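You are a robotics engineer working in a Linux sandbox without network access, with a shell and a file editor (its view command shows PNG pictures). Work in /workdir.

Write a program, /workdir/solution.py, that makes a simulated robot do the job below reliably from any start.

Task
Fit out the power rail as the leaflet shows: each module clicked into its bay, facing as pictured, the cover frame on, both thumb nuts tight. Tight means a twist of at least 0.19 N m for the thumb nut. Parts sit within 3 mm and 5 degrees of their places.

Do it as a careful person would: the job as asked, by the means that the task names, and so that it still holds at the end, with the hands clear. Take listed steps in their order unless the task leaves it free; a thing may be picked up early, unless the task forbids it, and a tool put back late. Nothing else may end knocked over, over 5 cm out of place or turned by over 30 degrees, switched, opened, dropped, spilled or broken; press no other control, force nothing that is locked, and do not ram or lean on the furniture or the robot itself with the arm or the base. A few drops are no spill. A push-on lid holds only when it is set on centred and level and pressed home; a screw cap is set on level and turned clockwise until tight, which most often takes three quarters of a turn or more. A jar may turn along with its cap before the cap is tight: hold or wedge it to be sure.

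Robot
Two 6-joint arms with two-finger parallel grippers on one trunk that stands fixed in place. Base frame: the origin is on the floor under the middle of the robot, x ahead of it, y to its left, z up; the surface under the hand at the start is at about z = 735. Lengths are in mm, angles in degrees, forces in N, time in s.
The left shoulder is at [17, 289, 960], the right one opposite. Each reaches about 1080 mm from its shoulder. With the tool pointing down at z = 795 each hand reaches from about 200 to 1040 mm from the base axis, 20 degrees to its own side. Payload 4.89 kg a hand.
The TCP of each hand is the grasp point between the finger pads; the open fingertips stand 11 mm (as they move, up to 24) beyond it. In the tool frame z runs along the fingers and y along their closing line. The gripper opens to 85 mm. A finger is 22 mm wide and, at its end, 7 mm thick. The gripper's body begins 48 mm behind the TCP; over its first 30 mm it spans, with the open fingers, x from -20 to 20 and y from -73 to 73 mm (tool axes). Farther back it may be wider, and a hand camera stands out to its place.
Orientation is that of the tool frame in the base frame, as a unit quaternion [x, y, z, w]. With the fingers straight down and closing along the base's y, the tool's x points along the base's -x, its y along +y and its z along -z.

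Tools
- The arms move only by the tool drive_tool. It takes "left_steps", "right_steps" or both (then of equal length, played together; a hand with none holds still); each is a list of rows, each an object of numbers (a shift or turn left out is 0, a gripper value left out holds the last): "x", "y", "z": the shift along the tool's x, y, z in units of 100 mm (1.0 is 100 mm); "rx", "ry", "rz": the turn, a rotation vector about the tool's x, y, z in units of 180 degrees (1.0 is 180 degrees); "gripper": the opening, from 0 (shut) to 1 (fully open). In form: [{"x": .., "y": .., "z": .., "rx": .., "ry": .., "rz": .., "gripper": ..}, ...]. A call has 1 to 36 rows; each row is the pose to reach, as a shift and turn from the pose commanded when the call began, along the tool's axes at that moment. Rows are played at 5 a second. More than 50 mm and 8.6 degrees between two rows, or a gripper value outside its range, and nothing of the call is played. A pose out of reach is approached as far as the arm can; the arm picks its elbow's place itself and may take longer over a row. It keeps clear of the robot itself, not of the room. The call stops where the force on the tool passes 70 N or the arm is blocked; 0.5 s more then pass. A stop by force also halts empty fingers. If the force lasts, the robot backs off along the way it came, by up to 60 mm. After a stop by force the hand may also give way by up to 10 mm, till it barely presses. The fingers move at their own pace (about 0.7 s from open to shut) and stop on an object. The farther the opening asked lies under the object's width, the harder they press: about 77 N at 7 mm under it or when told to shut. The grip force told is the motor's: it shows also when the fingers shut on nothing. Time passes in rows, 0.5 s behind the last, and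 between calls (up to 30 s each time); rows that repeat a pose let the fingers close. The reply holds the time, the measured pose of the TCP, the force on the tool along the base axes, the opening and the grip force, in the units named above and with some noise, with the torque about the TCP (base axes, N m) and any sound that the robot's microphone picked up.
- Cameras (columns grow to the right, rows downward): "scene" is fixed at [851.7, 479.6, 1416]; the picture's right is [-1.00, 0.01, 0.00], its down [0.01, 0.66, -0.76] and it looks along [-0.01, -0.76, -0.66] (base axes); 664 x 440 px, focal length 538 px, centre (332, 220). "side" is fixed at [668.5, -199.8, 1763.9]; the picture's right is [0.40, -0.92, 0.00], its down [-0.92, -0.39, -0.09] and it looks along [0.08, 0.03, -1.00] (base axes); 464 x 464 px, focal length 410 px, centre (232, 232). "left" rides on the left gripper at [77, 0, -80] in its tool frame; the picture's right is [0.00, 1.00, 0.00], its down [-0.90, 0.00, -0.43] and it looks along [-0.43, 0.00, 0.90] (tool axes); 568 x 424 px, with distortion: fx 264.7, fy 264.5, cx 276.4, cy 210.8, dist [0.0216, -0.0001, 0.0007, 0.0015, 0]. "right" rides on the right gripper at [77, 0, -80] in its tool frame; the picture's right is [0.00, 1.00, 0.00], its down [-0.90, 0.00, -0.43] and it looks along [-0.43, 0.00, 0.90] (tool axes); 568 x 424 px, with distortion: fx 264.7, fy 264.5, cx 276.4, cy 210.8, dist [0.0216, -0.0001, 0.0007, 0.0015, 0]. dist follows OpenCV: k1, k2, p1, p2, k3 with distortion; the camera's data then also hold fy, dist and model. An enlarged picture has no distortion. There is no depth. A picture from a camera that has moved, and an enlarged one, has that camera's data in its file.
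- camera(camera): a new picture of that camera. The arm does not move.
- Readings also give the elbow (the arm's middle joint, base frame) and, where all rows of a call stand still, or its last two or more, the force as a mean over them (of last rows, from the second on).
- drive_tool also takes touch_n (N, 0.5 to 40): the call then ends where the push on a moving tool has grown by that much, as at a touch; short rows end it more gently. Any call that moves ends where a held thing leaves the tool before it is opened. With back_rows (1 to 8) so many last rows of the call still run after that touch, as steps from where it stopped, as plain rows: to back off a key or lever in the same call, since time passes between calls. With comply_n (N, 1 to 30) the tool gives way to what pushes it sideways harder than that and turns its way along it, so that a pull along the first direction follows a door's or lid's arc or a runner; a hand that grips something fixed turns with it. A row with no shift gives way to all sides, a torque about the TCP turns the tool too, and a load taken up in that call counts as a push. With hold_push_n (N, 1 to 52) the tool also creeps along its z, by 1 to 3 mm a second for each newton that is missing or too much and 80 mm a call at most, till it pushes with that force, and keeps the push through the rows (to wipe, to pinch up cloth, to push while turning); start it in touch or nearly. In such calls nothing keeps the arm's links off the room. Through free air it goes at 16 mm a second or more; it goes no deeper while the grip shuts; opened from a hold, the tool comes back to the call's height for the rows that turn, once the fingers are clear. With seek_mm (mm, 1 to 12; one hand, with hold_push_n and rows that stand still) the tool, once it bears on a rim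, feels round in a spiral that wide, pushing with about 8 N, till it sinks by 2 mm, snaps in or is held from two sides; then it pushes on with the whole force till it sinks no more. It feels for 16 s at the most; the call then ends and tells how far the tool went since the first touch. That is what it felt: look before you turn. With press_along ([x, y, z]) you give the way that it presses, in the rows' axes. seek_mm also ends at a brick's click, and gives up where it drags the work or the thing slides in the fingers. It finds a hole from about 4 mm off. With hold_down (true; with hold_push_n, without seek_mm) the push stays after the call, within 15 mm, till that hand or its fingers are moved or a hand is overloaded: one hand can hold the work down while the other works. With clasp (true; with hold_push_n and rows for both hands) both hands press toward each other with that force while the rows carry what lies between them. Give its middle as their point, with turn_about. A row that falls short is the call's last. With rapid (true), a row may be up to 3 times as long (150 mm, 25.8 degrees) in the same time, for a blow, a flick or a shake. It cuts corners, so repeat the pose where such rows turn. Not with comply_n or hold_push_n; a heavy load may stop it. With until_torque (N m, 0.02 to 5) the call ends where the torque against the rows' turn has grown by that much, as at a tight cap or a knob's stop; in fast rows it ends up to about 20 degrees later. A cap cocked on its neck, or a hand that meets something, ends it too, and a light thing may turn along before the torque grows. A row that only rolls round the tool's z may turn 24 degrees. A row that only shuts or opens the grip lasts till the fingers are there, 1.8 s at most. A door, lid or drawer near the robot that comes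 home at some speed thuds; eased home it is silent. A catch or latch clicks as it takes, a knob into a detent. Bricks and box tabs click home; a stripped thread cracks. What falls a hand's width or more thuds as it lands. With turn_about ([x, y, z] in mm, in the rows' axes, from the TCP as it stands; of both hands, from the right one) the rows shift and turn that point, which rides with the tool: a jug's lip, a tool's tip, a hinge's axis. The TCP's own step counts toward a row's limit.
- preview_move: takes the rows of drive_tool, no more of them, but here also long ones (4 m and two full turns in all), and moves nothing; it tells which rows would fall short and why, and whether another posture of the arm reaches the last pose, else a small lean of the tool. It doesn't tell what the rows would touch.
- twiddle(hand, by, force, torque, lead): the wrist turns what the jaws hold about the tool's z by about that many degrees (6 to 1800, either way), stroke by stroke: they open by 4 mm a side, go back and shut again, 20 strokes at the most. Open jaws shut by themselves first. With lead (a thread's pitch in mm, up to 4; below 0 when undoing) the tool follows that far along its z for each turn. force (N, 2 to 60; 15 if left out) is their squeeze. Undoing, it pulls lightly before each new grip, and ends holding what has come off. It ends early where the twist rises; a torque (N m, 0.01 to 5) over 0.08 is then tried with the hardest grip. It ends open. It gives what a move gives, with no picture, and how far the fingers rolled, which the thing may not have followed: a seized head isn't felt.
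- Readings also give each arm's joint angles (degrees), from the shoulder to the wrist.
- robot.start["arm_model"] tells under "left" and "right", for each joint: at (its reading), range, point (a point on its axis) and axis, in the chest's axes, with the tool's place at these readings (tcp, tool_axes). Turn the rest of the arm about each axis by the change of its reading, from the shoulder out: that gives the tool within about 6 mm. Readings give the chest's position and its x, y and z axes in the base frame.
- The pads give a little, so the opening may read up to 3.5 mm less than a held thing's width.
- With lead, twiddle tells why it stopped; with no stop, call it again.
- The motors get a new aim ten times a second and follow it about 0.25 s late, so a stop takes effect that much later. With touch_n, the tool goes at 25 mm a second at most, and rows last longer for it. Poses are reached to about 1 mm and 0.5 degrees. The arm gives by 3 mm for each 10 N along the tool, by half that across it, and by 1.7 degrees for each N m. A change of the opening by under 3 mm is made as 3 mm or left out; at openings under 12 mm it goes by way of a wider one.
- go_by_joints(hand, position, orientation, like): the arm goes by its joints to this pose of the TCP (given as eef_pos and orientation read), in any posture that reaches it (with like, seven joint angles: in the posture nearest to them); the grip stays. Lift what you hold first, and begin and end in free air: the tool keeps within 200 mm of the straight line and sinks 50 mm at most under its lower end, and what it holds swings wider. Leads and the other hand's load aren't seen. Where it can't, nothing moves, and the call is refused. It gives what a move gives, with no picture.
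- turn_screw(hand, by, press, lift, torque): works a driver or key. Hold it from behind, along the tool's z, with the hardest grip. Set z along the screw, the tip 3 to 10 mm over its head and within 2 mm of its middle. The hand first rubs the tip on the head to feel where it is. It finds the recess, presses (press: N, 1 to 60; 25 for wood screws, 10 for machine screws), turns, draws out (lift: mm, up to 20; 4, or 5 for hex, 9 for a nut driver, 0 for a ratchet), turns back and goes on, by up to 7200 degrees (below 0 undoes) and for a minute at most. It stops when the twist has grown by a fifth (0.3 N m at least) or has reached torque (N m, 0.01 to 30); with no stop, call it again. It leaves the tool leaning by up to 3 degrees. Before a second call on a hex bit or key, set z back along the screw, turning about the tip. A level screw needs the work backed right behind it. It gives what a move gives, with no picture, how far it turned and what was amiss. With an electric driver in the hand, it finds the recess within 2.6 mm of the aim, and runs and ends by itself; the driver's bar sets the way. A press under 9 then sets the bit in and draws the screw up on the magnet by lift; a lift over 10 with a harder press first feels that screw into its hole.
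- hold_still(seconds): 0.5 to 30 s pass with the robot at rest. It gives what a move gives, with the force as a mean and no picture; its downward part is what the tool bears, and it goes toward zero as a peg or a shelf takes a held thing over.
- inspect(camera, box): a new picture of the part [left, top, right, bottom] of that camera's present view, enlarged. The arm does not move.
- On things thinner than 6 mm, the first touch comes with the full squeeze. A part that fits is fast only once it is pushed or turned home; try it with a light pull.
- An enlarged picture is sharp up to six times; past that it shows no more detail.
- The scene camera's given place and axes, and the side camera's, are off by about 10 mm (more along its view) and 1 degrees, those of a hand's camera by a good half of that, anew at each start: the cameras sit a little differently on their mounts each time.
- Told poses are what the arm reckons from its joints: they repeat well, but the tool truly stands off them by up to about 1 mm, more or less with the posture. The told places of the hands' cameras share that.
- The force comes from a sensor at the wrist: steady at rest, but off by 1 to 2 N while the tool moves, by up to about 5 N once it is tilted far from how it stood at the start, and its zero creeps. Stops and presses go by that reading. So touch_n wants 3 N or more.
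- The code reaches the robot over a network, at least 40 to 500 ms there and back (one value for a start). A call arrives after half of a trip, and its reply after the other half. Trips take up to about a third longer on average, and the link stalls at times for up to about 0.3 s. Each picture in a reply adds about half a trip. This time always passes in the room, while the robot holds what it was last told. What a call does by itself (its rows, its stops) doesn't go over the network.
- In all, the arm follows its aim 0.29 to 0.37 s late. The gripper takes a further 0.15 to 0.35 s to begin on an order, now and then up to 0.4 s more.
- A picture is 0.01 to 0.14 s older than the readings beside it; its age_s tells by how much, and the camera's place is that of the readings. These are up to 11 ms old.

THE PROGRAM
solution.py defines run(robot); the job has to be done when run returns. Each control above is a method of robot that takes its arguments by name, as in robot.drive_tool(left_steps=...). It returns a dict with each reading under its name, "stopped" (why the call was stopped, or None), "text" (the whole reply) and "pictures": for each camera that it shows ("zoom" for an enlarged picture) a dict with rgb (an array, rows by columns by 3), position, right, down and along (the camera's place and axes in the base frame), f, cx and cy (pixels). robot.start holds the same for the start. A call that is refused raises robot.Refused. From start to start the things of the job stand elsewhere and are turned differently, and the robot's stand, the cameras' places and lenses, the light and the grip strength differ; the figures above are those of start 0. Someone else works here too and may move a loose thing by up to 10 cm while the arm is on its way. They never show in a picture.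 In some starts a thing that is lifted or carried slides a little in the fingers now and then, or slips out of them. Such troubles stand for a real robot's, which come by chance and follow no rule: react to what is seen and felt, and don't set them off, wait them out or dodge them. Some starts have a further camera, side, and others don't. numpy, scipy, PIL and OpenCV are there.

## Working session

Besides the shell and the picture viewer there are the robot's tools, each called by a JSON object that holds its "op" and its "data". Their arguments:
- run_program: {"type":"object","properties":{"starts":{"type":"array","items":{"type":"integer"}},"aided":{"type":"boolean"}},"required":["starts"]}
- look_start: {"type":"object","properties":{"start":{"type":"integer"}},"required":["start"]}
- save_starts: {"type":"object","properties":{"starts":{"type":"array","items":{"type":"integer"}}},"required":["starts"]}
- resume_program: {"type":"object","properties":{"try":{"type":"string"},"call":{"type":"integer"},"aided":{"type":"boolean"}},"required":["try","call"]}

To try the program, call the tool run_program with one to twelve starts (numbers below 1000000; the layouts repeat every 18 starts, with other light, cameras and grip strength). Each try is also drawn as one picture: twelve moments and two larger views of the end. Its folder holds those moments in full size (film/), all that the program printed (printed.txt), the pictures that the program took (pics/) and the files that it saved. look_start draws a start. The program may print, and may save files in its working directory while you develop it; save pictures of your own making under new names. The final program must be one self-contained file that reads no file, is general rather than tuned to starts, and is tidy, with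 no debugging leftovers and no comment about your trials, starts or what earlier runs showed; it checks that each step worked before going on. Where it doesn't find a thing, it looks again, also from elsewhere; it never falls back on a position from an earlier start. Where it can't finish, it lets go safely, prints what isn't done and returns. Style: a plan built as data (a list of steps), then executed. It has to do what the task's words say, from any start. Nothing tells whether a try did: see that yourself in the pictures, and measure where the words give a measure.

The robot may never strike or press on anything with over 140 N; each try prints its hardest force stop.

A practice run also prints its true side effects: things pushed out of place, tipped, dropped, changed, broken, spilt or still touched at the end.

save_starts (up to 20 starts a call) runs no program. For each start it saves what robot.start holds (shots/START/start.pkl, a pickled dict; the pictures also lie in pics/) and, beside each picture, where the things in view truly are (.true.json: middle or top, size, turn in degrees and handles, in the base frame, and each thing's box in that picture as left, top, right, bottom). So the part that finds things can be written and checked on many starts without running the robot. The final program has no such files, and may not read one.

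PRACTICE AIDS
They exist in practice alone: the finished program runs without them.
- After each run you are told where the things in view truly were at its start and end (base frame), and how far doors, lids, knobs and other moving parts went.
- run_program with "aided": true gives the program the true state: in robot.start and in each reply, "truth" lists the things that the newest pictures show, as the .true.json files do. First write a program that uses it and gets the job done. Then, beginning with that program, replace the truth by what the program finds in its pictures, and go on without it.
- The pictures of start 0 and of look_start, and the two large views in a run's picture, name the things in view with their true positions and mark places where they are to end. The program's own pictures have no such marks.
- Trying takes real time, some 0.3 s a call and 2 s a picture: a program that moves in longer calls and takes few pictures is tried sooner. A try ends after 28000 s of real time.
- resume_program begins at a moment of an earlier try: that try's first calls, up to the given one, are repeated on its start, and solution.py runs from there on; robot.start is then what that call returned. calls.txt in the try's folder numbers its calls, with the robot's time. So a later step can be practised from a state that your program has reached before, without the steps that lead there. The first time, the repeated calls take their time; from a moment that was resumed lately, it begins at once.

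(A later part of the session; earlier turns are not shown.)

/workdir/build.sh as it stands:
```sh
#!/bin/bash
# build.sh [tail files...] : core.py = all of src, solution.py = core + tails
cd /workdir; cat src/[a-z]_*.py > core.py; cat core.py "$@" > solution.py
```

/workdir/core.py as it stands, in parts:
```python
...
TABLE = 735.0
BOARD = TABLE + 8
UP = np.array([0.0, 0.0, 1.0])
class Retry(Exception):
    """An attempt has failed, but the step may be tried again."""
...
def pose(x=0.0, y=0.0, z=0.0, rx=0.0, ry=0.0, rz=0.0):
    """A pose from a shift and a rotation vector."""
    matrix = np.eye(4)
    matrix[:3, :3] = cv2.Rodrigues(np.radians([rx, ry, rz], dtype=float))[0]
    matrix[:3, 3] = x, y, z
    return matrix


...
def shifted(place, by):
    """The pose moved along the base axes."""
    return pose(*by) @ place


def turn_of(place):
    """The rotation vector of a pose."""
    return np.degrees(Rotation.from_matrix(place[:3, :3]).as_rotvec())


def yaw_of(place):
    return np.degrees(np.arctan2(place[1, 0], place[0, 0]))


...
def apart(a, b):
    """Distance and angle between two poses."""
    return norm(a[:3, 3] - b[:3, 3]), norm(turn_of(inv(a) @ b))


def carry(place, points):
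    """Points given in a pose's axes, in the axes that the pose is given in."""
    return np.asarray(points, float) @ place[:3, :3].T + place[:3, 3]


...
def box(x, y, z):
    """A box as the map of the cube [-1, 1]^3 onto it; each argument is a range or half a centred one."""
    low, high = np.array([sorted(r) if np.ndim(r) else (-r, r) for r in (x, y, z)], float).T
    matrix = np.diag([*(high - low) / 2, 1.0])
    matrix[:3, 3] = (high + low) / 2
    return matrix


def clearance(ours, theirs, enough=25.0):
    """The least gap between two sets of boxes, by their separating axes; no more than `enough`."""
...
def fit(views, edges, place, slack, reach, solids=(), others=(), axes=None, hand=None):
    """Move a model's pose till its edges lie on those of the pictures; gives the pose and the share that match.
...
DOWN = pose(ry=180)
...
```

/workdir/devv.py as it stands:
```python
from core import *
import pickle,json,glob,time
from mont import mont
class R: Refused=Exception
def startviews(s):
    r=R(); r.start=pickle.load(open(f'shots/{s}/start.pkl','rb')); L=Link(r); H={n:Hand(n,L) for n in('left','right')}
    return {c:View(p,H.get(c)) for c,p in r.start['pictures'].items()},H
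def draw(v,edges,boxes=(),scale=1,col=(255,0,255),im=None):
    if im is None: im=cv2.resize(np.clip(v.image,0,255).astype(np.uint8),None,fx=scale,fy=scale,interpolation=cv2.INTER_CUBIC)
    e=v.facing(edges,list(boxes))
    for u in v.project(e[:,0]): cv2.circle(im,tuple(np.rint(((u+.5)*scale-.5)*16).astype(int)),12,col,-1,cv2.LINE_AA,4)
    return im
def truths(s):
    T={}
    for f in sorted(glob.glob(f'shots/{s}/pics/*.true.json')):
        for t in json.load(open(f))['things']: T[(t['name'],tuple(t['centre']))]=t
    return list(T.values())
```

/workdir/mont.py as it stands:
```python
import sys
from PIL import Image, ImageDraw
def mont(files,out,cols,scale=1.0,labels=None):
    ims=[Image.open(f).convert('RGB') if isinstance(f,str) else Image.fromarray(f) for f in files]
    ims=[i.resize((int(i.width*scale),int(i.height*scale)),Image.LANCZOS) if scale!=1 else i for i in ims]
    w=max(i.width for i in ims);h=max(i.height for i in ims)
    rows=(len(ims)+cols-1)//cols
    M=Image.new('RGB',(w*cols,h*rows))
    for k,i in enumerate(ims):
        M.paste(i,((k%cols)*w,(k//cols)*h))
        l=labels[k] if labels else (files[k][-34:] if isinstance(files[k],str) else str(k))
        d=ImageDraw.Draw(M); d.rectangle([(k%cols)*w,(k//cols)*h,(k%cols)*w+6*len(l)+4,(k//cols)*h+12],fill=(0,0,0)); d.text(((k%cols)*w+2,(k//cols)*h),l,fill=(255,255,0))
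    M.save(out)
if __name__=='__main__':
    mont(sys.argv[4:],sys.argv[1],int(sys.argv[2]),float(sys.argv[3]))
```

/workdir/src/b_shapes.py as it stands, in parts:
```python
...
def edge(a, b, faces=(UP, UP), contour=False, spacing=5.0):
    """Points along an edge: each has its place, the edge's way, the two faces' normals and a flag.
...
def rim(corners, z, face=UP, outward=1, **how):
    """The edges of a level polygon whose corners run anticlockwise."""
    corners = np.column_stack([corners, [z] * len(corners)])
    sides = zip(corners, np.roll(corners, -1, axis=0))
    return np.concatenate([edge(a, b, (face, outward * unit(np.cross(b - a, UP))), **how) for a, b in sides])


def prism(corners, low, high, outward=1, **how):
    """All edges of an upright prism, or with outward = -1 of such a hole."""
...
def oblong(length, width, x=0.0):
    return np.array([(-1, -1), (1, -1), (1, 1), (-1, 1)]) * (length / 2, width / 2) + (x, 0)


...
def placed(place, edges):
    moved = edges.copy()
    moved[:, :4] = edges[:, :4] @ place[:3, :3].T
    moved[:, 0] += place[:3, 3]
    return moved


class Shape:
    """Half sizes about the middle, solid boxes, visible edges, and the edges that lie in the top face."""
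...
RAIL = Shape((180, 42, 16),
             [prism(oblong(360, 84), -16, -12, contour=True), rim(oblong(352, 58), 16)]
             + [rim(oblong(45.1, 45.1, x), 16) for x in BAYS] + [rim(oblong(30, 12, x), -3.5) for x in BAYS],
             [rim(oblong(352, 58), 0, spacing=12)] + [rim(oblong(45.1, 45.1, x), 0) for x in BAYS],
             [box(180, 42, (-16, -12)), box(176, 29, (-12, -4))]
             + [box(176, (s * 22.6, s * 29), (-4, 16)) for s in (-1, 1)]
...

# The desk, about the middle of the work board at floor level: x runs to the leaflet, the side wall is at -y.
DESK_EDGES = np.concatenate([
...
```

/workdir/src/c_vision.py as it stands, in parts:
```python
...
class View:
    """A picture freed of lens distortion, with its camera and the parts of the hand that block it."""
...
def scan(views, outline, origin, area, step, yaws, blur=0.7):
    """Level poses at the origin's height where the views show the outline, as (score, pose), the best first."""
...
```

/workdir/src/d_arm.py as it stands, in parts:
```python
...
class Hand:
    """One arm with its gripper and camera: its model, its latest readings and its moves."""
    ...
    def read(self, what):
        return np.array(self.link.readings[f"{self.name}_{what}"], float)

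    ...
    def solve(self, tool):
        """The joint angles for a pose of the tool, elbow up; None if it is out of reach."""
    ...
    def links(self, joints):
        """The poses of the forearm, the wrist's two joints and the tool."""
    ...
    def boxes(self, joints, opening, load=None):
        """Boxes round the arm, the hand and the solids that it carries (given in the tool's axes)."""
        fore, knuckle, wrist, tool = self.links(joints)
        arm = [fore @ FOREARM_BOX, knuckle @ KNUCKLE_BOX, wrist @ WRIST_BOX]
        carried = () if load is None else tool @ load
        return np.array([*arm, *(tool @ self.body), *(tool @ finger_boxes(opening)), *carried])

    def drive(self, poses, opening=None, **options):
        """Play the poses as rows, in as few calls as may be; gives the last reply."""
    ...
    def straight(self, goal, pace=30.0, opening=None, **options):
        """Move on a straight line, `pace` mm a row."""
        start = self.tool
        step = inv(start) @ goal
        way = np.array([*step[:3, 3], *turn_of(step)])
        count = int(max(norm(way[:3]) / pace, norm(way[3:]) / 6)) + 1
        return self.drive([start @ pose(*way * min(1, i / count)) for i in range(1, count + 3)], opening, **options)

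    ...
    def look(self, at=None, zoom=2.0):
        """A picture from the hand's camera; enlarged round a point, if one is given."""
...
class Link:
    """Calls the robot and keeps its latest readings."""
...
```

View /workdir/v/d.png

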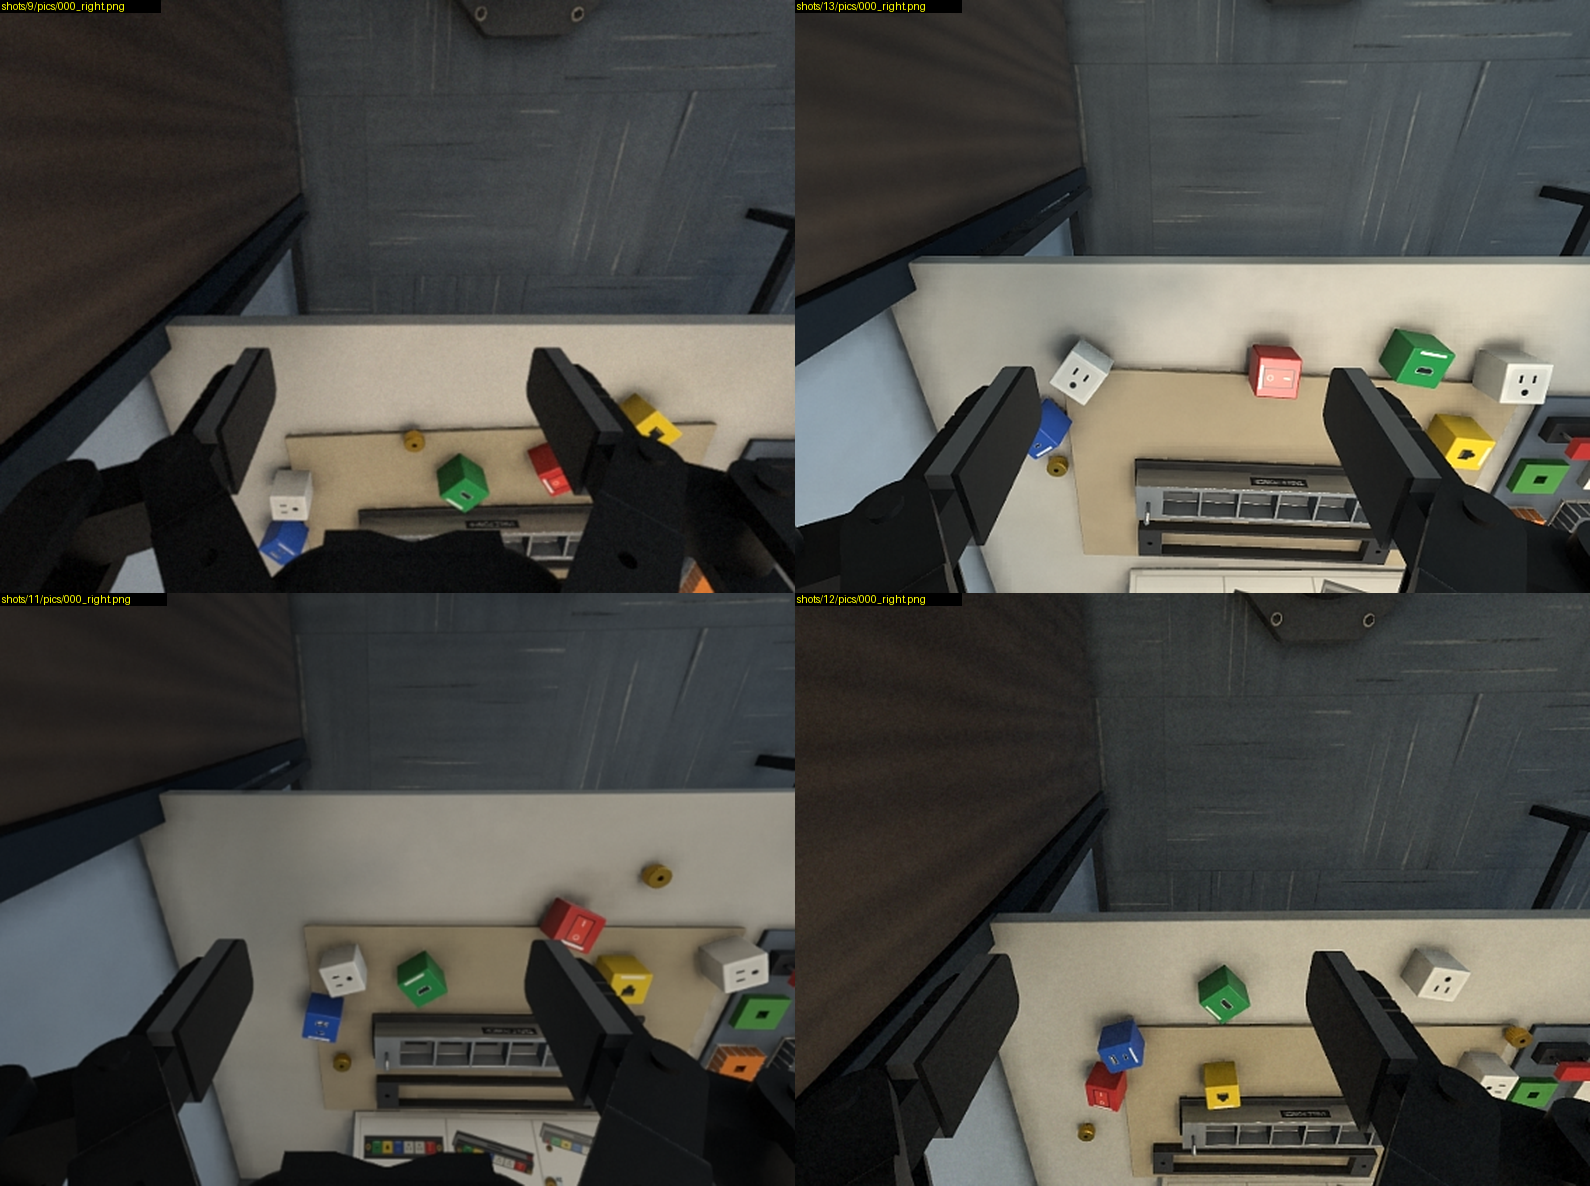

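```bash
cd /workdir && python3 - <<'E'
s=open('src/b_shapes.py').read()
i=s.index("# The desk, about")
s=s[:i]+'''MAT = Shape((170, 260, 4), [prism(oblong(340, 520), -4, 4, contour=True, spacing=10)],
            [rim(oblong(340, 520), 0, spacing=10)])

# The desk's axes: x runs from its front edge to the leaflet, y from the side wall to the neighbouring kit.
DESK_EDGES = np.concatenate([edge(a, b, spacing=10) for a, b in (
    ((0, 40, TABLE), (0, 1000, TABLE)), ((40, 0, TABLE), (600, 0, TABLE)),
    ((157, 715, TABLE + 4), (490, 715, TABLE + 4)), ((157, 715, TABLE + 4), (157, 1100, TABLE + 4)))])
DESK_SOLIDS = np.array([
    box((0, 800), (0, 1700), (TABLE - 60, TABLE)),                   # desk top
    box((0, 800), (-200, 0), (0, 2000)),                             # side wall
    box((-1200, 31), (-200, 33), (0, 2000)),                         # corner post and partition
    pose(x=499, z=TABLE, ry=36) @ box((0, 150), (215, 1400), (0, 335)),  # leaflets
    box((140, 600), (716, 1700), (TABLE, TABLE + 51)),               # the kit, rising to the left
    box((140, 600), (800, 1700), (TABLE, TABLE + 67)),
    box((140, 600), (910, 1700), (TABLE, TABLE + 195))])
WORK_AREA = ((0, 500), (0, 720))
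CRUISE = TABLE + 78
CLUTTER = box(*WORK_AREA, (TABLE, CRUISE - 8))
'''
open('src/b_shapes.py','w').write(s)
E
cat > src/e_cell.py <<'E'


# ---------------------------------------------------------------- the work cell

LEVEL = (10, 10, 0.3, 0.05, 0.05, 5)
FREE = (10, 10, 6, 10, 10, 10)


class Thing:
    def __init__(self, kind, shape, place):
        self.kind, self.shape, self.place = kind, shape, place

    @property
    def solids(self):
        return self.place @ self.shape.solids

    @property
    def middle(self):
        return self.place[:3, 3]


class Cell:
    """What is known of the desk and the things on it, and how the arms get about among them."""

    def __init__(self, robot):
        self.link = Link(robot)
        self.hands = [Hand(name, self.link) for name in ("right", "left")]
        self.main = self.hands[0]
        self.desk = self.mat = self.rail = None
        self.loose = []
        self.fitted = []

    def things(self):
        """Everything that lies on the desk, with the fitted parts where the rail now has them."""
        for thing, seat in self.fitted:
            thing.place = self.rail.place @ seat
        held = [hand.held for hand in self.hands]
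        known = (self.mat, self.rail, *self.loose, *(thing for thing, _ in self.fitted))
        return [thing for thing in known if thing and thing not in held]

    def obstacles(self, without=()):
        solids = [thing.solids for thing in self.things() if thing not in without]
        return np.concatenate([self.desk @ DESK_SOLIDS, *solids])

    def route(self, hand, goal, opening):
        """Joint angles along a way to the goal that stays over everything on the desk; None if there is none."""
        other = next(h for h in self.hands if h is not hand)
        room = np.array([*self.obstacles(), self.desk @ CLUTTER, *other.boxes(other.joints, other.width)])
        load = hand.hold @ hand.held.shape.solids if hand.held else None

        def gap(joints):
            return clearance(hand.boxes(joints, opening, load), room)

        start = hand.joints
        margin = min(12, gap(start) - 1.5, gap(goal) - 1.5)
        detours = [[]] + [[np.array([swing, 30, 90, 120, 90, end[5]]) for end in (start, goal)] for swing in (12, 30)]
        for detour, lift in itertools.product(detours, (0, 2, 4, 7, 11, 16)):
            corners = np.array([start, *detour, goal])
            lengths = np.r_[0, np.cumsum(abs(np.diff(corners, axis=0)) @ (1, 1, 0.5, 0.3, 0.3, 0.2) + 0.1)]
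            marks = np.linspace(0, lengths[-1], int(lengths[-1]) + 12)
            path = np.column_stack([np.interp(marks, lengths, column) for column in corners.T])
            path -= np.outer(lift * np.sin(marks / lengths[-1] * np.pi).clip(0) ** 0.7, (0, 1, 0, 1, 0, 0))
            if all(gap(joints) > margin for joints in path[1:-1]):
                return path
        return None

    def travel(self, hand, goal, opening=None):
        """Bring the tool to a pose above the things on the desk."""
        joints = hand.solve(goal)
        path = None if joints is None else self.route(hand, joints, max(hand.width, round(opening or 0)))
        if path is None:
            raise Retry(f"there is no free way for the {hand.name} hand")
        poses = [hand.links(joints)[-1] for joints in path]
        steps = [max(np.divide(apart(a, b), (38, 7.5))) for a, b in zip(poses, poses[1:])]
        marks = np.r_[0, np.cumsum(steps)]
        rows = np.linspace(0, marks[-1], int(marks[-1]) + 2)[1:]
        between = np.column_stack([np.interp(rows, marks, column) for column in path.T])
        reply = hand.drive([hand.links(joints)[-1] for joints in between] + [goal] * 2, opening)
        if reply["stopped"]:
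            raise Retry(f"the {hand.name} hand was stopped on its way: {reply['stopped']}")

    def park(self, hand):
        for x, y in ((420, 330), (360, 260), (330, 160)):
            goal = pose(x, -hand.side * y, 1060) @ DOWN
            if clearance(hand.boxes(hand.solve(goal), 85), self.obstacles()) > 15:
                return None if apart(hand.tool, goal)[0] < 20 else self.travel(hand, goal, 85)
        raise Retry(f"there is no room to park the {hand.name} hand")

    def take_over(self, hand):
        """Make room for one hand by parking the other, and see to it that its camera is calibrated."""
        self.park(next(h for h in self.hands if h is not hand))
        if not hand.calibrated and self.rail:
            self.calibrate(hand)

    def aim(self, hand, point, distance, heading=None, slant=25.0):
        """Bring the camera to look at a point, if it can from about that distance, heading and slant."""
        room = np.array([*self.obstacles(), self.desk @ CLUTTER])
        radial = math.degrees(math.atan2(*(point - hand.base)[1::-1]))
        leans = [(0, 0)] + [(radial + by, lean) for by in (0, -45, -90, 45, 180) for lean in (12, 24, 36)]
        choices = []
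        for yaw, (toward, lean), far in itertools.product(range(0, 360, 20), leans, (1, 1.3, 1.7)):
            camera = pose(rz=toward) @ pose(ry=-lean) @ pose(rz=yaw - toward) @ DOWN @ hand.mount
            sight = camera[:3, 2]
            camera[:3, 3] = point - far * distance * sight
            tool = camera @ inv(hand.mount)
            joints = hand.solve(tool)
            if joints is not None:
                cost = abs(math.degrees(math.acos(min(1, -sight[2]))) - slant) / 6 + lean / 15 + 5 * (far - 1)
                cost += strain(joints) + abs(joints - hand.joints).max() / 90
                if heading is not None:
                    cost += abs((math.degrees(math.atan2(sight[1], sight[0])) - heading + 180) % 360 - 180) / 8
                choices.append((cost, joints, tool))
        for _, joints, tool in sorted(choices, key=lambda choice: choice[0]):
            if clearance(hand.boxes(joints, 85), room) > 14 and self.route(hand, joints, 85) is not None:
                return self.travel(hand, tool, None if hand.held else 85)
        raise Retry(f"the {hand.name} camera can't be brought to look at {np.round(point)}")

    def find_desk(self):
        pictures = self.link.robot.start["pictures"]
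        views = [View(pictures[hand.name], hand) for hand in self.hands]
        for turn in (40, -80, 40):
            score, place = scan(views, DESK_EDGES, pose(z=TABLE), ((200, 1100), (-1000, 600)), 10,
                                np.arange(-75, 75, 1.5))[0]
            if score * len(views) > 0.5:
                self.desk = fit(views, DESK_EDGES, shifted(place, -TABLE * UP), (20, 20, 0.01, 0.01, 0.01, 2), 15)[0]
                self.main = min(self.hands, key=lambda hand: norm((self.at(330, 430) - hand.base)[:2]))
                return score
            for hand in self.hands:
                hand.straight(hand.tool @ pose(rz=turn))
                views.append(hand.look())
        raise Retry("the desk's edge and its wall are not in sight")

    def at(self, x, y, z=TABLE):
        return carry(self.desk, (x, y, z))

    def assembly(self):
        """Edges and solids of the rail with what is fitted to it."""
        parts = [(self.rail, np.eye(4)), *self.fitted]
        return (np.concatenate([placed(seat, thing.shape.edges) for thing, seat in parts]),
                np.concatenate([seat @ thing.shape.solids for thing, seat in parts]))

    def calibrate(self, hand):
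        """Find how the camera truly sits on the hand, from views of the rail from all sides."""
        edges, solids = self.assembly()
        views = []
        for heading, x in ((0, 0), (70, -60), (140, 60), (-70, 60), (-140, -60)):
            self.aim(hand, carry(self.rail.place, (x, 0, 16)), 230, yaw_of(self.desk) + heading)
            views.append(hand.look())
            self.rail.place, share = fit(views, edges, self.rail.place, LEVEL, 9, solids, hand=hand)
            print(heading, round(share, 2), self.rail.middle.round(1), round(yaw_of(self.rail.place), 2),
                  hand.mount_error[:3, 3].round(1), turn_of(hand.mount_error).round(2))
        hand.calibrated = True


def strain(joints):
    """A cost for postures near the ends of the arm's reach."""
    return max(0.0, 32 - joints[2]) / 8 + max(0.0, abs(joints[5]) - 150) / 20
E
cat > dev_log.py <<'E'


# ---- development only
import pickle, time
LOG=[]
_view_init=View.__init__
def _vi(self,picture,hand=None):
    _view_init(self,picture,hand)
    if hand is not None:
        p=dict(picture); p['rgb']=cv2.imencode('.png',p['rgb'],[cv2.IMWRITE_PNG_COMPRESSION,1])[1]
        LOG.append(dict(picture=p,hand=hand.name,readings={k:v for k,v in hand.link.readings.items() if k not in('pictures','text','truth','arm_model')},err=hand.mount_error.copy(),truth=getattr(hand.link,'truth',None),tag=TAG[0]))
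View.__init__=_vi
TAG=['']
_call=Link.call
def _c(self,control,**a):
    r=_call(self,control,**a)
    if r.get('pictures') and r.get('truth'): self.truth=r['truth']
    return r
Link.call=_c
def dump(robot,**k):
    pickle.dump(dict(start=robot.start,log=LOG,**k),open('log.pkl','wb'))
E
cat > t6.py <<'E'
def run(robot):
    t0=time.time()
    c=Cell(robot)
    try:
        print('desk',c.find_desk(),c.desk[:2,3],yaw_of(c.desk),c.main.name)
        h=c.main; c.take_over(h)
        TAG[0]='over'
        c.aim(h,c.at(330,430),340,yaw_of(c.desk)); v=h.look()
        s=scan([v],RAIL.top,c.desk@pose(z=BOARD+32),((150,480),(180,680)),2.5,np.arange(0,180,1.5))
        print('rail',[round(float(x[0]),2) for x in s[:3]],s[0][1][:2,3],yaw_of(s[0][1]))
        p,sh=fit([v],RAIL.edges,shifted(s[0][1],-16*UP),LEVEL,4,RAIL.solids); print(sh)
        c.rail=Thing('rail',RAIL,p)
        TAG[0]='cal'; c.calibrate(h)
        TAG[0]='survey'
        for x,y in ((110,590),(110,360),(110,130),(340,130),(340,360),(340,590)):
            c.aim(h,c.at(x,y),300,slant=18); h.look()
        T=robot.camera(camera='scene')['truth']
        TAG[0]='close'
        for t in T:
            if 'module' in t['name'] or 'nut' in t['name']:
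                c.aim(h,np.array(t['centre']),210,slant=30); h.look(np.array(t['centre']))
        TAG[0]='cal2'; c.take_over(c.hands[1] if h is c.hands[0] else c.hands[0])
    except Retry as e: print('RETRY',e)
    print('time',c.link.readings['time_s'],'real',time.time()-t0,'cpu',time.process_time())
    dump(robot,desk=c.desk,rail=c.rail.place,errs={h.name:h.mount_error for h in c.hands})
E
./build.sh dev_log.py t6.py
cat > k3.py <<'E'
from devv import *
y0={1:-215,3:-215,10:-215,11:-215,4:-265}
for s in range(18):
    r=R(); r.start=pickle.load(open(f'shots/{s}/start.pkl','rb')); c=Cell(r); t=time.time()
    sc=c.find_desk()
    print(s,round(float(sc),2),(c.desk[:2,3]-(591,y0.get(s,-165)-430)).round(),round(yaw_of(c.desk),1),c.main.name,round(time.time()-t,1))
E
python3 k3.py
```

```text
0 0.39 [ 7. -3.] 0.6 right 1.3
1 0.4 [ 4. -7.] 1.2 right 1.1
2 0.38 [-5. -7.] 0.0 right 1.2
3 0.4 [ 10. 167.] 1.2 right 1.2
4 0.39 [-10. 174.] -0.0 right 1.2
5 0.42 [8. 9.] 1.0 right 1.1
6 0.4 [-15.   3.] -0.1 right 1.2
7 0.42 [-5.  2.] 0.1 right 1.2
8 0.41 [-1.  1.] -0.2 right 1.2
9 0.39 [-7.  4.] -0.3 right 1.2
10 0.4 [3. 1.] -0.2 right 1.2
11 0.39 [-10.   5.] 0.1 right 1.1
12 0.4 [-5. -0.] -0.2 right 1.2
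13 0.43 [-5.  2.] -0.3 right 1.2
14 0.43 [ 11. -10.] 0.6 right 1.2
15 0.25 [305. 515.] 44.3 left 1.2
16 0.48 [-13.   4.] -0.2 right 1.2
17 0.42 [ 3. -1.] 0.4 right 1.2
```

```bash
cd /workdir && cat > k4.py <<'E'
from devv import *
y0={1:-215,3:-215,10:-215,11:-215,4:-265}
ims=[]
for s in (3,4):
    V,H=startviews(s); d=pose(591,y0.get(s,-165)-430)
    ims+=[draw(V[c],placed(d,DESK_EDGES)) for c in('left','right','scene')]
    sc=scan([V['left'],V['right']], DESK_EDGES, pose(z=TABLE), ((200, 1100), (-1000, 600)), 10,np.arange(-75, 75, 1.5))
    print([(round(float(a),2),p[:2,3],round(yaw_of(p),1)) for a,p in sc[:4]],V['left'].noise)
mont(ims,'v/d.png',3)
E
python3 k4.py
```

```text
[(0.4, array([ 600., -490.]), np.float64(1.5)), (0.39, array([ 600., -650.]), np.float64(1.5)), (0.35, array([ 600., -570.]), np.float64(1.5)), (0.22, array([ 750., -480.]), np.float64(1.5))] 2.2893176078796387
[(0.39, array([ 600., -540.]), np.float64(1.5)), (0.39, array([ 580., -710.]), np.float64(0.0)), (0.37, array([ 600., -630.]), np.float64(1.5)), (0.32, array([ 580., -780.]), np.float64(0.0))] 1.3888642191886902
```

View /workdir/v/d.png

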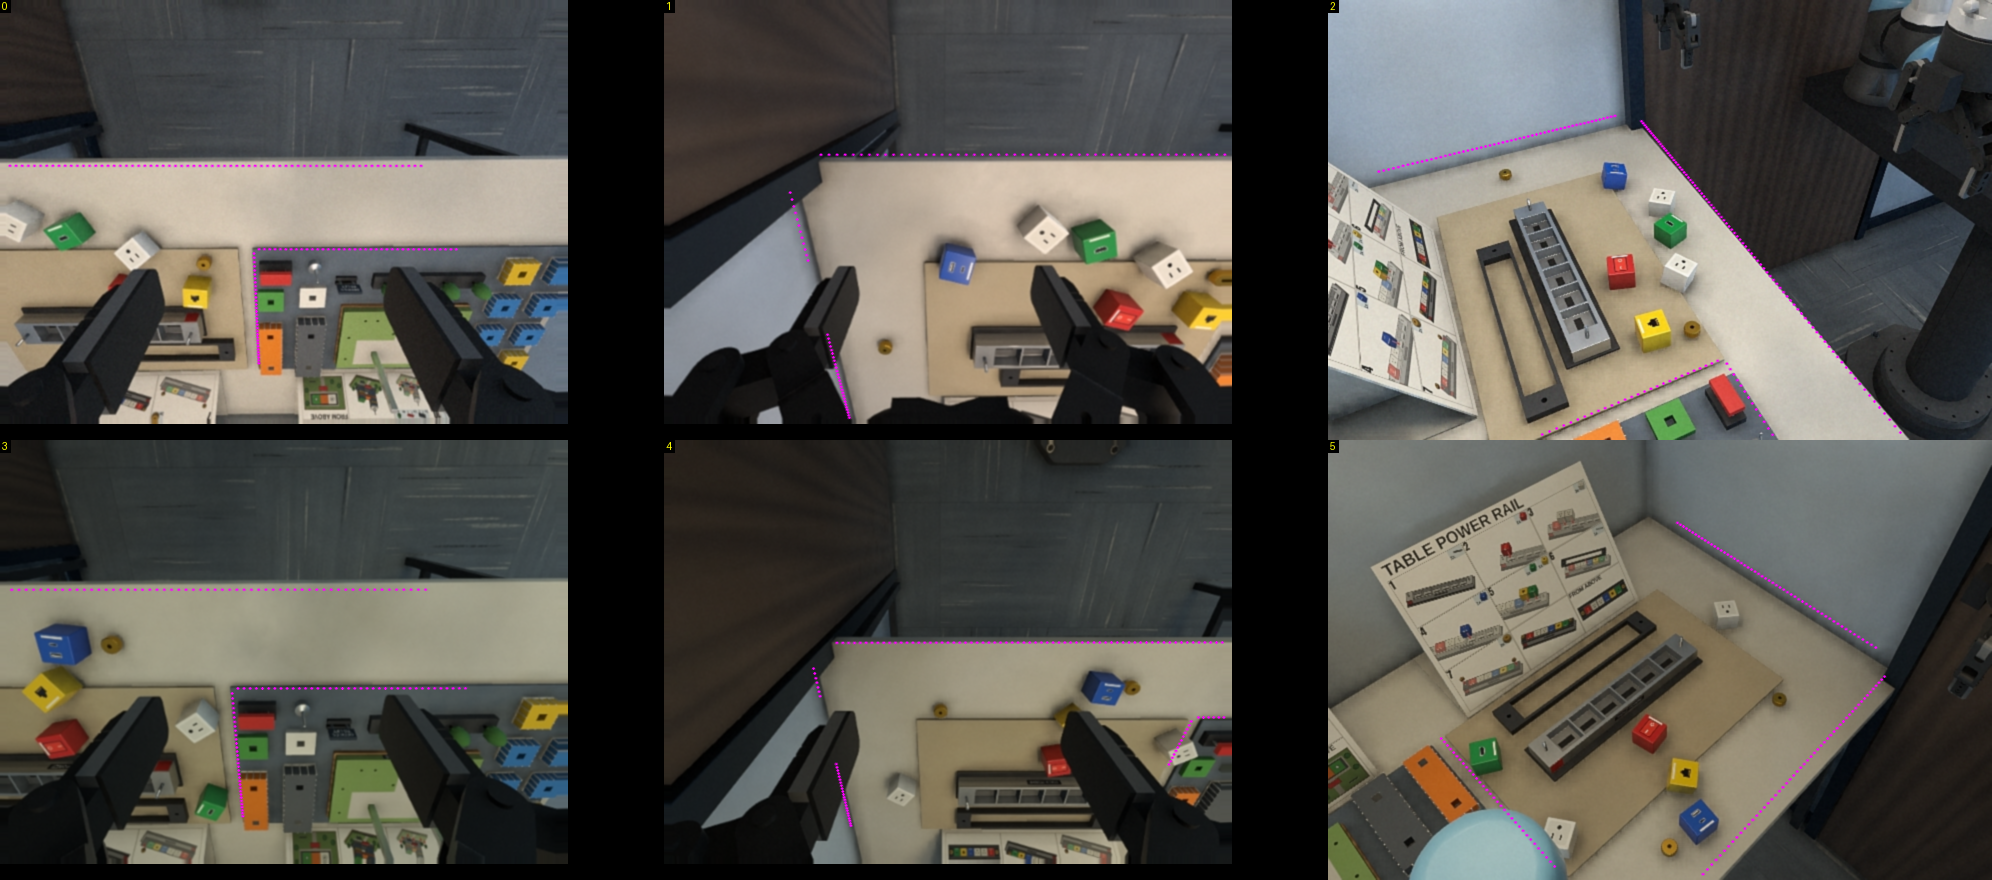

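{"op": "save_starts", "data": {"starts": [18,19,20,21,22,23,24,25,26,27,28,29,30,31,32,33,34,35]}}

```text
shots/18: start.pkl, pics/000_scene.true.json, pics/000_right.true.json, pics/000_left.true.json, pics/000_side.true.json
shots/19: start.pkl, pics/000_scene.true.json, pics/000_right.true.json, pics/000_left.true.json, pics/000_side.true.json
shots/20: start.pkl, pics/000_scene.true.json, pics/000_right.true.json, pics/000_left.true.json, pics/000_side.true.json
shots/21: start.pkl, pics/000_scene.true.json, pics/000_right.true.json, pics/000_left.true.json, pics/000_side.true.json
shots/22: start.pkl, pics/000_scene.true.json, pics/000_right.true.json, pics/000_left.true.json, pics/000_side.true.json
shots/23: start.pkl, pics/000_scene.true.json, pics/000_right.true.json, pics/000_left.true.json, pics/000_side.true.json
shots/24: start.pkl, pics/000_scene.true.json, pics/000_right.true.json, pics/000_left.true.json, pics/000_side.true.json
shots/25: start.pkl, pics/000_scene.true.json, pics/000_right.true.json, pics/000_left.true.json, pics/000_side.true.json
shots/26: start.pkl, pics/000_scene.true.json, pics/000_right.true.json, pics/000_left.true.json, pics/000_side.true.json
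shots/27: start.pkl, pics/000_scene.true.json, pics/000_right.true.json, pics/000_left.true.json, pics/000_side.true.json
shots/28: start.pkl, pics/000_scene.true.json, pics/000_right.true.json, pics/000_left.true.json, pics/000_side.true.json
shots/29: start.pkl, pics/000_scene.true.json, pics/000_right.true.json, pics/000_left.true.json, pics/000_side.true.json
shots/30: start.pkl, pics/000_scene.true.json, pics/000_right.true.json, pics/000_left.true.json, pics/000_side.true.json
shots/31: start.pkl, pics/000_scene.true.json, pics/000_right.true.json, pics/000_left.true.json, pics/000_side.true.json
shots/32: start.pkl, pics/000_scene.true.json, pics/000_right.true.json, pics/000_left.true.json, pics/000_side.true.json
shots/33: start.pkl, pics/000_scene.true.json, pics/000_right.true.json, pics/000_left.true.json, pics/000_side.true.json
shots/34: start.pkl, pics/000_scene.true.json, pics/000_right.true.json, pics/000_left.true.json, pics/000_side.true.json
shots/35: start.pkl, pics/000_scene.true.json, pics/000_right.true.json, pics/000_left.true.json, pics/000_side.true.json
```

```bash
cd /workdir && cat > k4.py <<'E'
from devv import *
post=np.concatenate([edge((0,33,TABLE),(31,33,TABLE),spacing=3),edge((31,0,TABLE),(31,33,TABLE),spacing=3)])
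A=np.concatenate([DESK_EDGES,post,placed(pose(327,430),MAT.top)])
for s in range(36):
    V,H=startviews(s); T=[t for t in truths(s) if t['name']=='red porch'][0]
    d=pose(*T['centre'][:2],rz=T['yaw']+90)@pose(-197,-757)
    out=[]
    for vs,bl in (([V['left'],V['right']],.7),([V['left'],V['right']],1.1),(list(V.values()),1.1)):
        sc=scan(vs, A, pose(z=TABLE), ((200, 1100), (-1000, 600)), 10,np.arange(-75, 75, 1.5),bl)
        out.append((round(float(sc[0][0]),2),round(float(sc[1][0]/sc[0][0]),2),(sc[0][1][:2,3]-d[:2,3]).round().tolist()))
    print(s,d[:2,3].round(),round(yaw_of(d)),out)
E
python3 k4.py
```

```text
0 [ 591. -595.] 0 [(0.31, 0.81, [-1.0, 5.0]), (0.29, 0.8, [-1.0, -5.0]), (0.34, 0.61, [-1.0, -5.0])]
1 [ 591. -645.] 0 [(0.33, 0.81, [9.0, -5.0]), (0.31, 0.78, [9.0, -5.0]), (0.34, 0.55, [9.0, -15.0])]
2 [ 591. -595.] 0 [(0.3, 0.83, [-11.0, -5.0]), (0.27, 0.82, [-1.0, -5.0]), (0.4, 0.63, [-11.0, -15.0])]
3 [ 591. -645.] 0 [(0.33, 0.77, [9.0, -5.0]), (0.3, 0.76, [9.0, -5.0]), (0.41, 0.64, [9.0, -5.0])]
4 [ 591. -695.] 0 [(0.3, 0.89, [9.0, 5.0]), (0.27, 0.89, [9.0, 5.0]), (0.32, 0.55, [9.0, -5.0])]
5 [ 591. -595.] 0 [(0.37, 0.79, [9.0, 5.0]), (0.34, 0.66, [9.0, 5.0]), (0.41, 0.5, [19.0, -5.0])]
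6 [ 591. -595.] 0 [(0.29, 0.74, [-11.0, -5.0]), (0.27, 0.74, [-11.0, -5.0]), (0.31, 0.74, [-1.0, -5.0])]
7 [ 591. -595.] 0 [(0.28, 0.67, [-1.0, -5.0]), (0.26, 0.67, [-1.0, -5.0]), (0.37, 0.53, [-1.0, -5.0])]
8 [ 591. -595.] 0 [(0.37, 0.65, [-1.0, -5.0]), (0.34, 0.65, [-1.0, -5.0]), (0.4, 0.62, [-1.0, -5.0])]
9 [ 591. -595.] 0 [(0.25, 0.76, [-11.0, -5.0]), (0.24, 0.75, [-11.0, 5.0]), (0.29, 0.82, [9.0, -5.0])]
10 [ 591. -645.] 0 [(0.31, 0.66, [-1.0, 5.0]), (0.28, 0.66, [-1.0, 5.0]), (0.34, 0.54, [-1.0, -5.0])]
11 [ 591. -645.] 0 [(0.32, 0.76, [-11.0, -5.0]), (0.29, 0.77, [-11.0, -5.0]), (0.37, 0.45, [-11.0, -5.0])]
12 [ 591. -595.] 0 [(0.3, 0.91, [-1.0, -5.0]), (0.27, 0.91, [-1.0, -5.0]), (0.37, 0.68, [-1.0, -5.0])]
13 [ 591. -595.] 0 [(0.32, 0.57, [-11.0, -5.0]), (0.29, 0.58, [-1.0, -5.0]), (0.35, 0.61, [-11.0, -5.0])]
14 [ 591. -595.] 0 [(0.28, 0.72, [19.0, -15.0]), (0.25, 0.72, [19.0, -15.0]), (0.3, 0.6, [19.0, -5.0])]
15 [909. -74.] 45 [(0.19, 0.89, [-19.0, 4.0]), (0.18, 0.9, [-19.0, -6.0]), (0.28, 0.51, [1.0, 4.0])]
16 [ 591. -595.] 0 [(0.45, 0.71, [-11.0, -5.0]), (0.41, 0.71, [-11.0, -5.0]), (0.43, 0.46, [-11.0, 5.0])]
17 [ 591. -595.] 0 [(0.35, 0.66, [-1.0, -5.0]), (0.32, 0.64, [-1.0, -5.0]), (0.38, 0.62, [-11.0, -5.0])]
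18 [ 591. -595.] 0 [(0.34, 0.87, [9.0, 5.0]), (0.32, 0.86, [9.0, 5.0]), (0.38, 0.29, [-11.0, -5.0])]
19 [ 591. -645.] 0 [(0.22, 0.94, [-1.0, -5.0]), (0.2, 0.94, [-1.0, -5.0]), (0.38, 0.58, [-1.0, -5.0])]
20 [ 591. -595.] 0 [(0.29, 0.79, [-1.0, -5.0]), (0.27, 0.78, [-1.0, -5.0]), (0.42, 0.56, [-1.0, -5.0])]
21 [ 591. -645.] 0 [(0.34, 0.73, [9.0, -5.0]), (0.31, 0.72, [19.0, -5.0]), (0.37, 0.59, [19.0, -15.0])]
22 [ 591. -695.] 0 [(0.36, 0.74, [9.0, -5.0]), (0.33, 0.81, [9.0, -5.0]), (0.37, 0.65, [9.0, 5.0])]
23 [ 591. -595.] 0 [(0.34, 0.7, [-11.0, 5.0]), (0.31, 0.71, [-11.0, 5.0]), (0.41, 0.66, [-1.0, -5.0])]
24 [ 591. -595.] 0 [(0.3, 0.82, [-1.0, -5.0]), (0.28, 0.82, [-1.0, -5.0]), (0.35, 0.63, [-11.0, -15.0])]
25 [ 591. -595.] 0 [(0.27, 0.72, [19.0, 5.0]), (0.25, 0.71, [19.0, 5.0]), (0.36, 0.62, [9.0, -15.0])]
26 [ 591. -595.] 0 [(0.35, 0.81, [-11.0, -5.0]), (0.31, 0.81, [-11.0, -5.0]), (0.4, 0.61, [-1.0, -5.0])]
27 [ 591. -595.] 0 [(0.4, 0.7, [-11.0, -5.0]), (0.38, 0.69, [9.0, -15.0]), (0.38, 0.55, [-1.0, -5.0])]
28 [ 591. -645.] 0 [(0.29, 0.73, [-1.0, -5.0]), (0.27, 0.72, [-1.0, -5.0]), (0.29, 0.59, [-1.0, -15.0])]
29 [ 591. -645.] 0 [(0.35, 0.6, [-1.0, -5.0]), (0.32, 0.6, [-1.0, -5.0]), (0.37, 0.62, [-11.0, -5.0])]
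30 [ 591. -595.] 0 [(0.44, 0.77, [-11.0, -5.0]), (0.41, 0.76, [9.0, -5.0]), (0.44, 0.6, [9.0, -15.0])]
31 [ 591. -595.] 0 [(0.33, 0.66, [9.0, -15.0]), (0.3, 0.68, [9.0, -15.0]), (0.38, 0.58, [-1.0, -15.0])]
32 [ 591. -595.] 0 [(0.28, 0.68, [19.0, 5.0]), (0.26, 0.74, [19.0, 5.0]), (0.31, 0.37, [19.0, -15.0])]
33 [909. -74.] 45 [(0.23, 0.81, [1.0, -6.0]), (0.22, 0.79, [1.0, 4.0]), (0.33, 0.62, [1.0, -6.0])]
34 [ 591. -595.] 0 [(0.37, 0.8, [-11.0, 5.0]), (0.33, 0.75, [-11.0, 5.0]), (0.47, 0.63, [-11.0, -5.0])]
35 [ 591. -595.] 0 [(0.36, 0.74, [-11.0, -5.0]), (0.33, 0.62, [-11.0, -5.0]), (0.39, 0.59, [9.0, -15.0])]
```

```bash
cd /workdir && python3 - <<'E'
s=open('src/b_shapes.py').read()
s=s.replace('''DESK_EDGES = np.concatenate([edge(a, b, spacing=10) for a, b in (
    ((0, 40, TABLE), (0, 1000, TABLE)), ((40, 0, TABLE), (600, 0, TABLE)),
    ((157, 715, TABLE + 4), (490, 715, TABLE + 4)), ((157, 715, TABLE + 4), (157, 1100, TABLE + 4)))])
''','''DESK_EDGES = np.concatenate([edge((*a, z), (*b, z), spacing=spacing) for a, b, z, spacing in (
    ((0, 40), (0, 1000), TABLE, 10), ((40, 0), (600, 0), TABLE, 10),
    ((0, 33), (31, 33), TABLE, 3), ((31, 0), (31, 33), TABLE, 3),
    ((157, 715), (490, 715), TABLE + 4, 10), ((157, 715), (157, 1100), TABLE + 4, 10))])
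DESK_OUTLINE = np.concatenate([DESK_EDGES, placed(pose(327, 430), MAT.top)])
''')
open('src/b_shapes.py','w').write(s)
s=open('src/e_cell.py').read()
i=s.index("    def find_desk"); j=s.index("    def at(")
s=s[:i]+'''    def find_desk(self):
        hands = {hand.name: hand for hand in self.hands}
        views = [View(picture, hands.get(name)) for name, picture in self.link.robot.start["pictures"].items()]
        for turn in (40, -80, 40):
            best, second = scan(views, DESK_OUTLINE, pose(z=TABLE), ((200, 1100), (-1000, 600)), 10,
                                np.arange(-75, 75, 1.5), blur=1.1)[:2]
            if best[0] > max(0.2, second[0] / 0.9):
                self.desk = shifted(best[1], -TABLE * UP)
                self.main = min(self.hands, key=lambda hand: norm((self.at(330, 430) - hand.base)[:2]))
                return best[0]
            for hand in self.hands:
                hand.straight(hand.tool @ pose(rz=turn))
                views.append(hand.look())
        raise Retry("the desk's edge and its wall are not in sight")

'''+s[j:]
open('src/e_cell.py','w').write(s)
E
./build.sh dev_log.py t6.py
```

```text
(no output)
```

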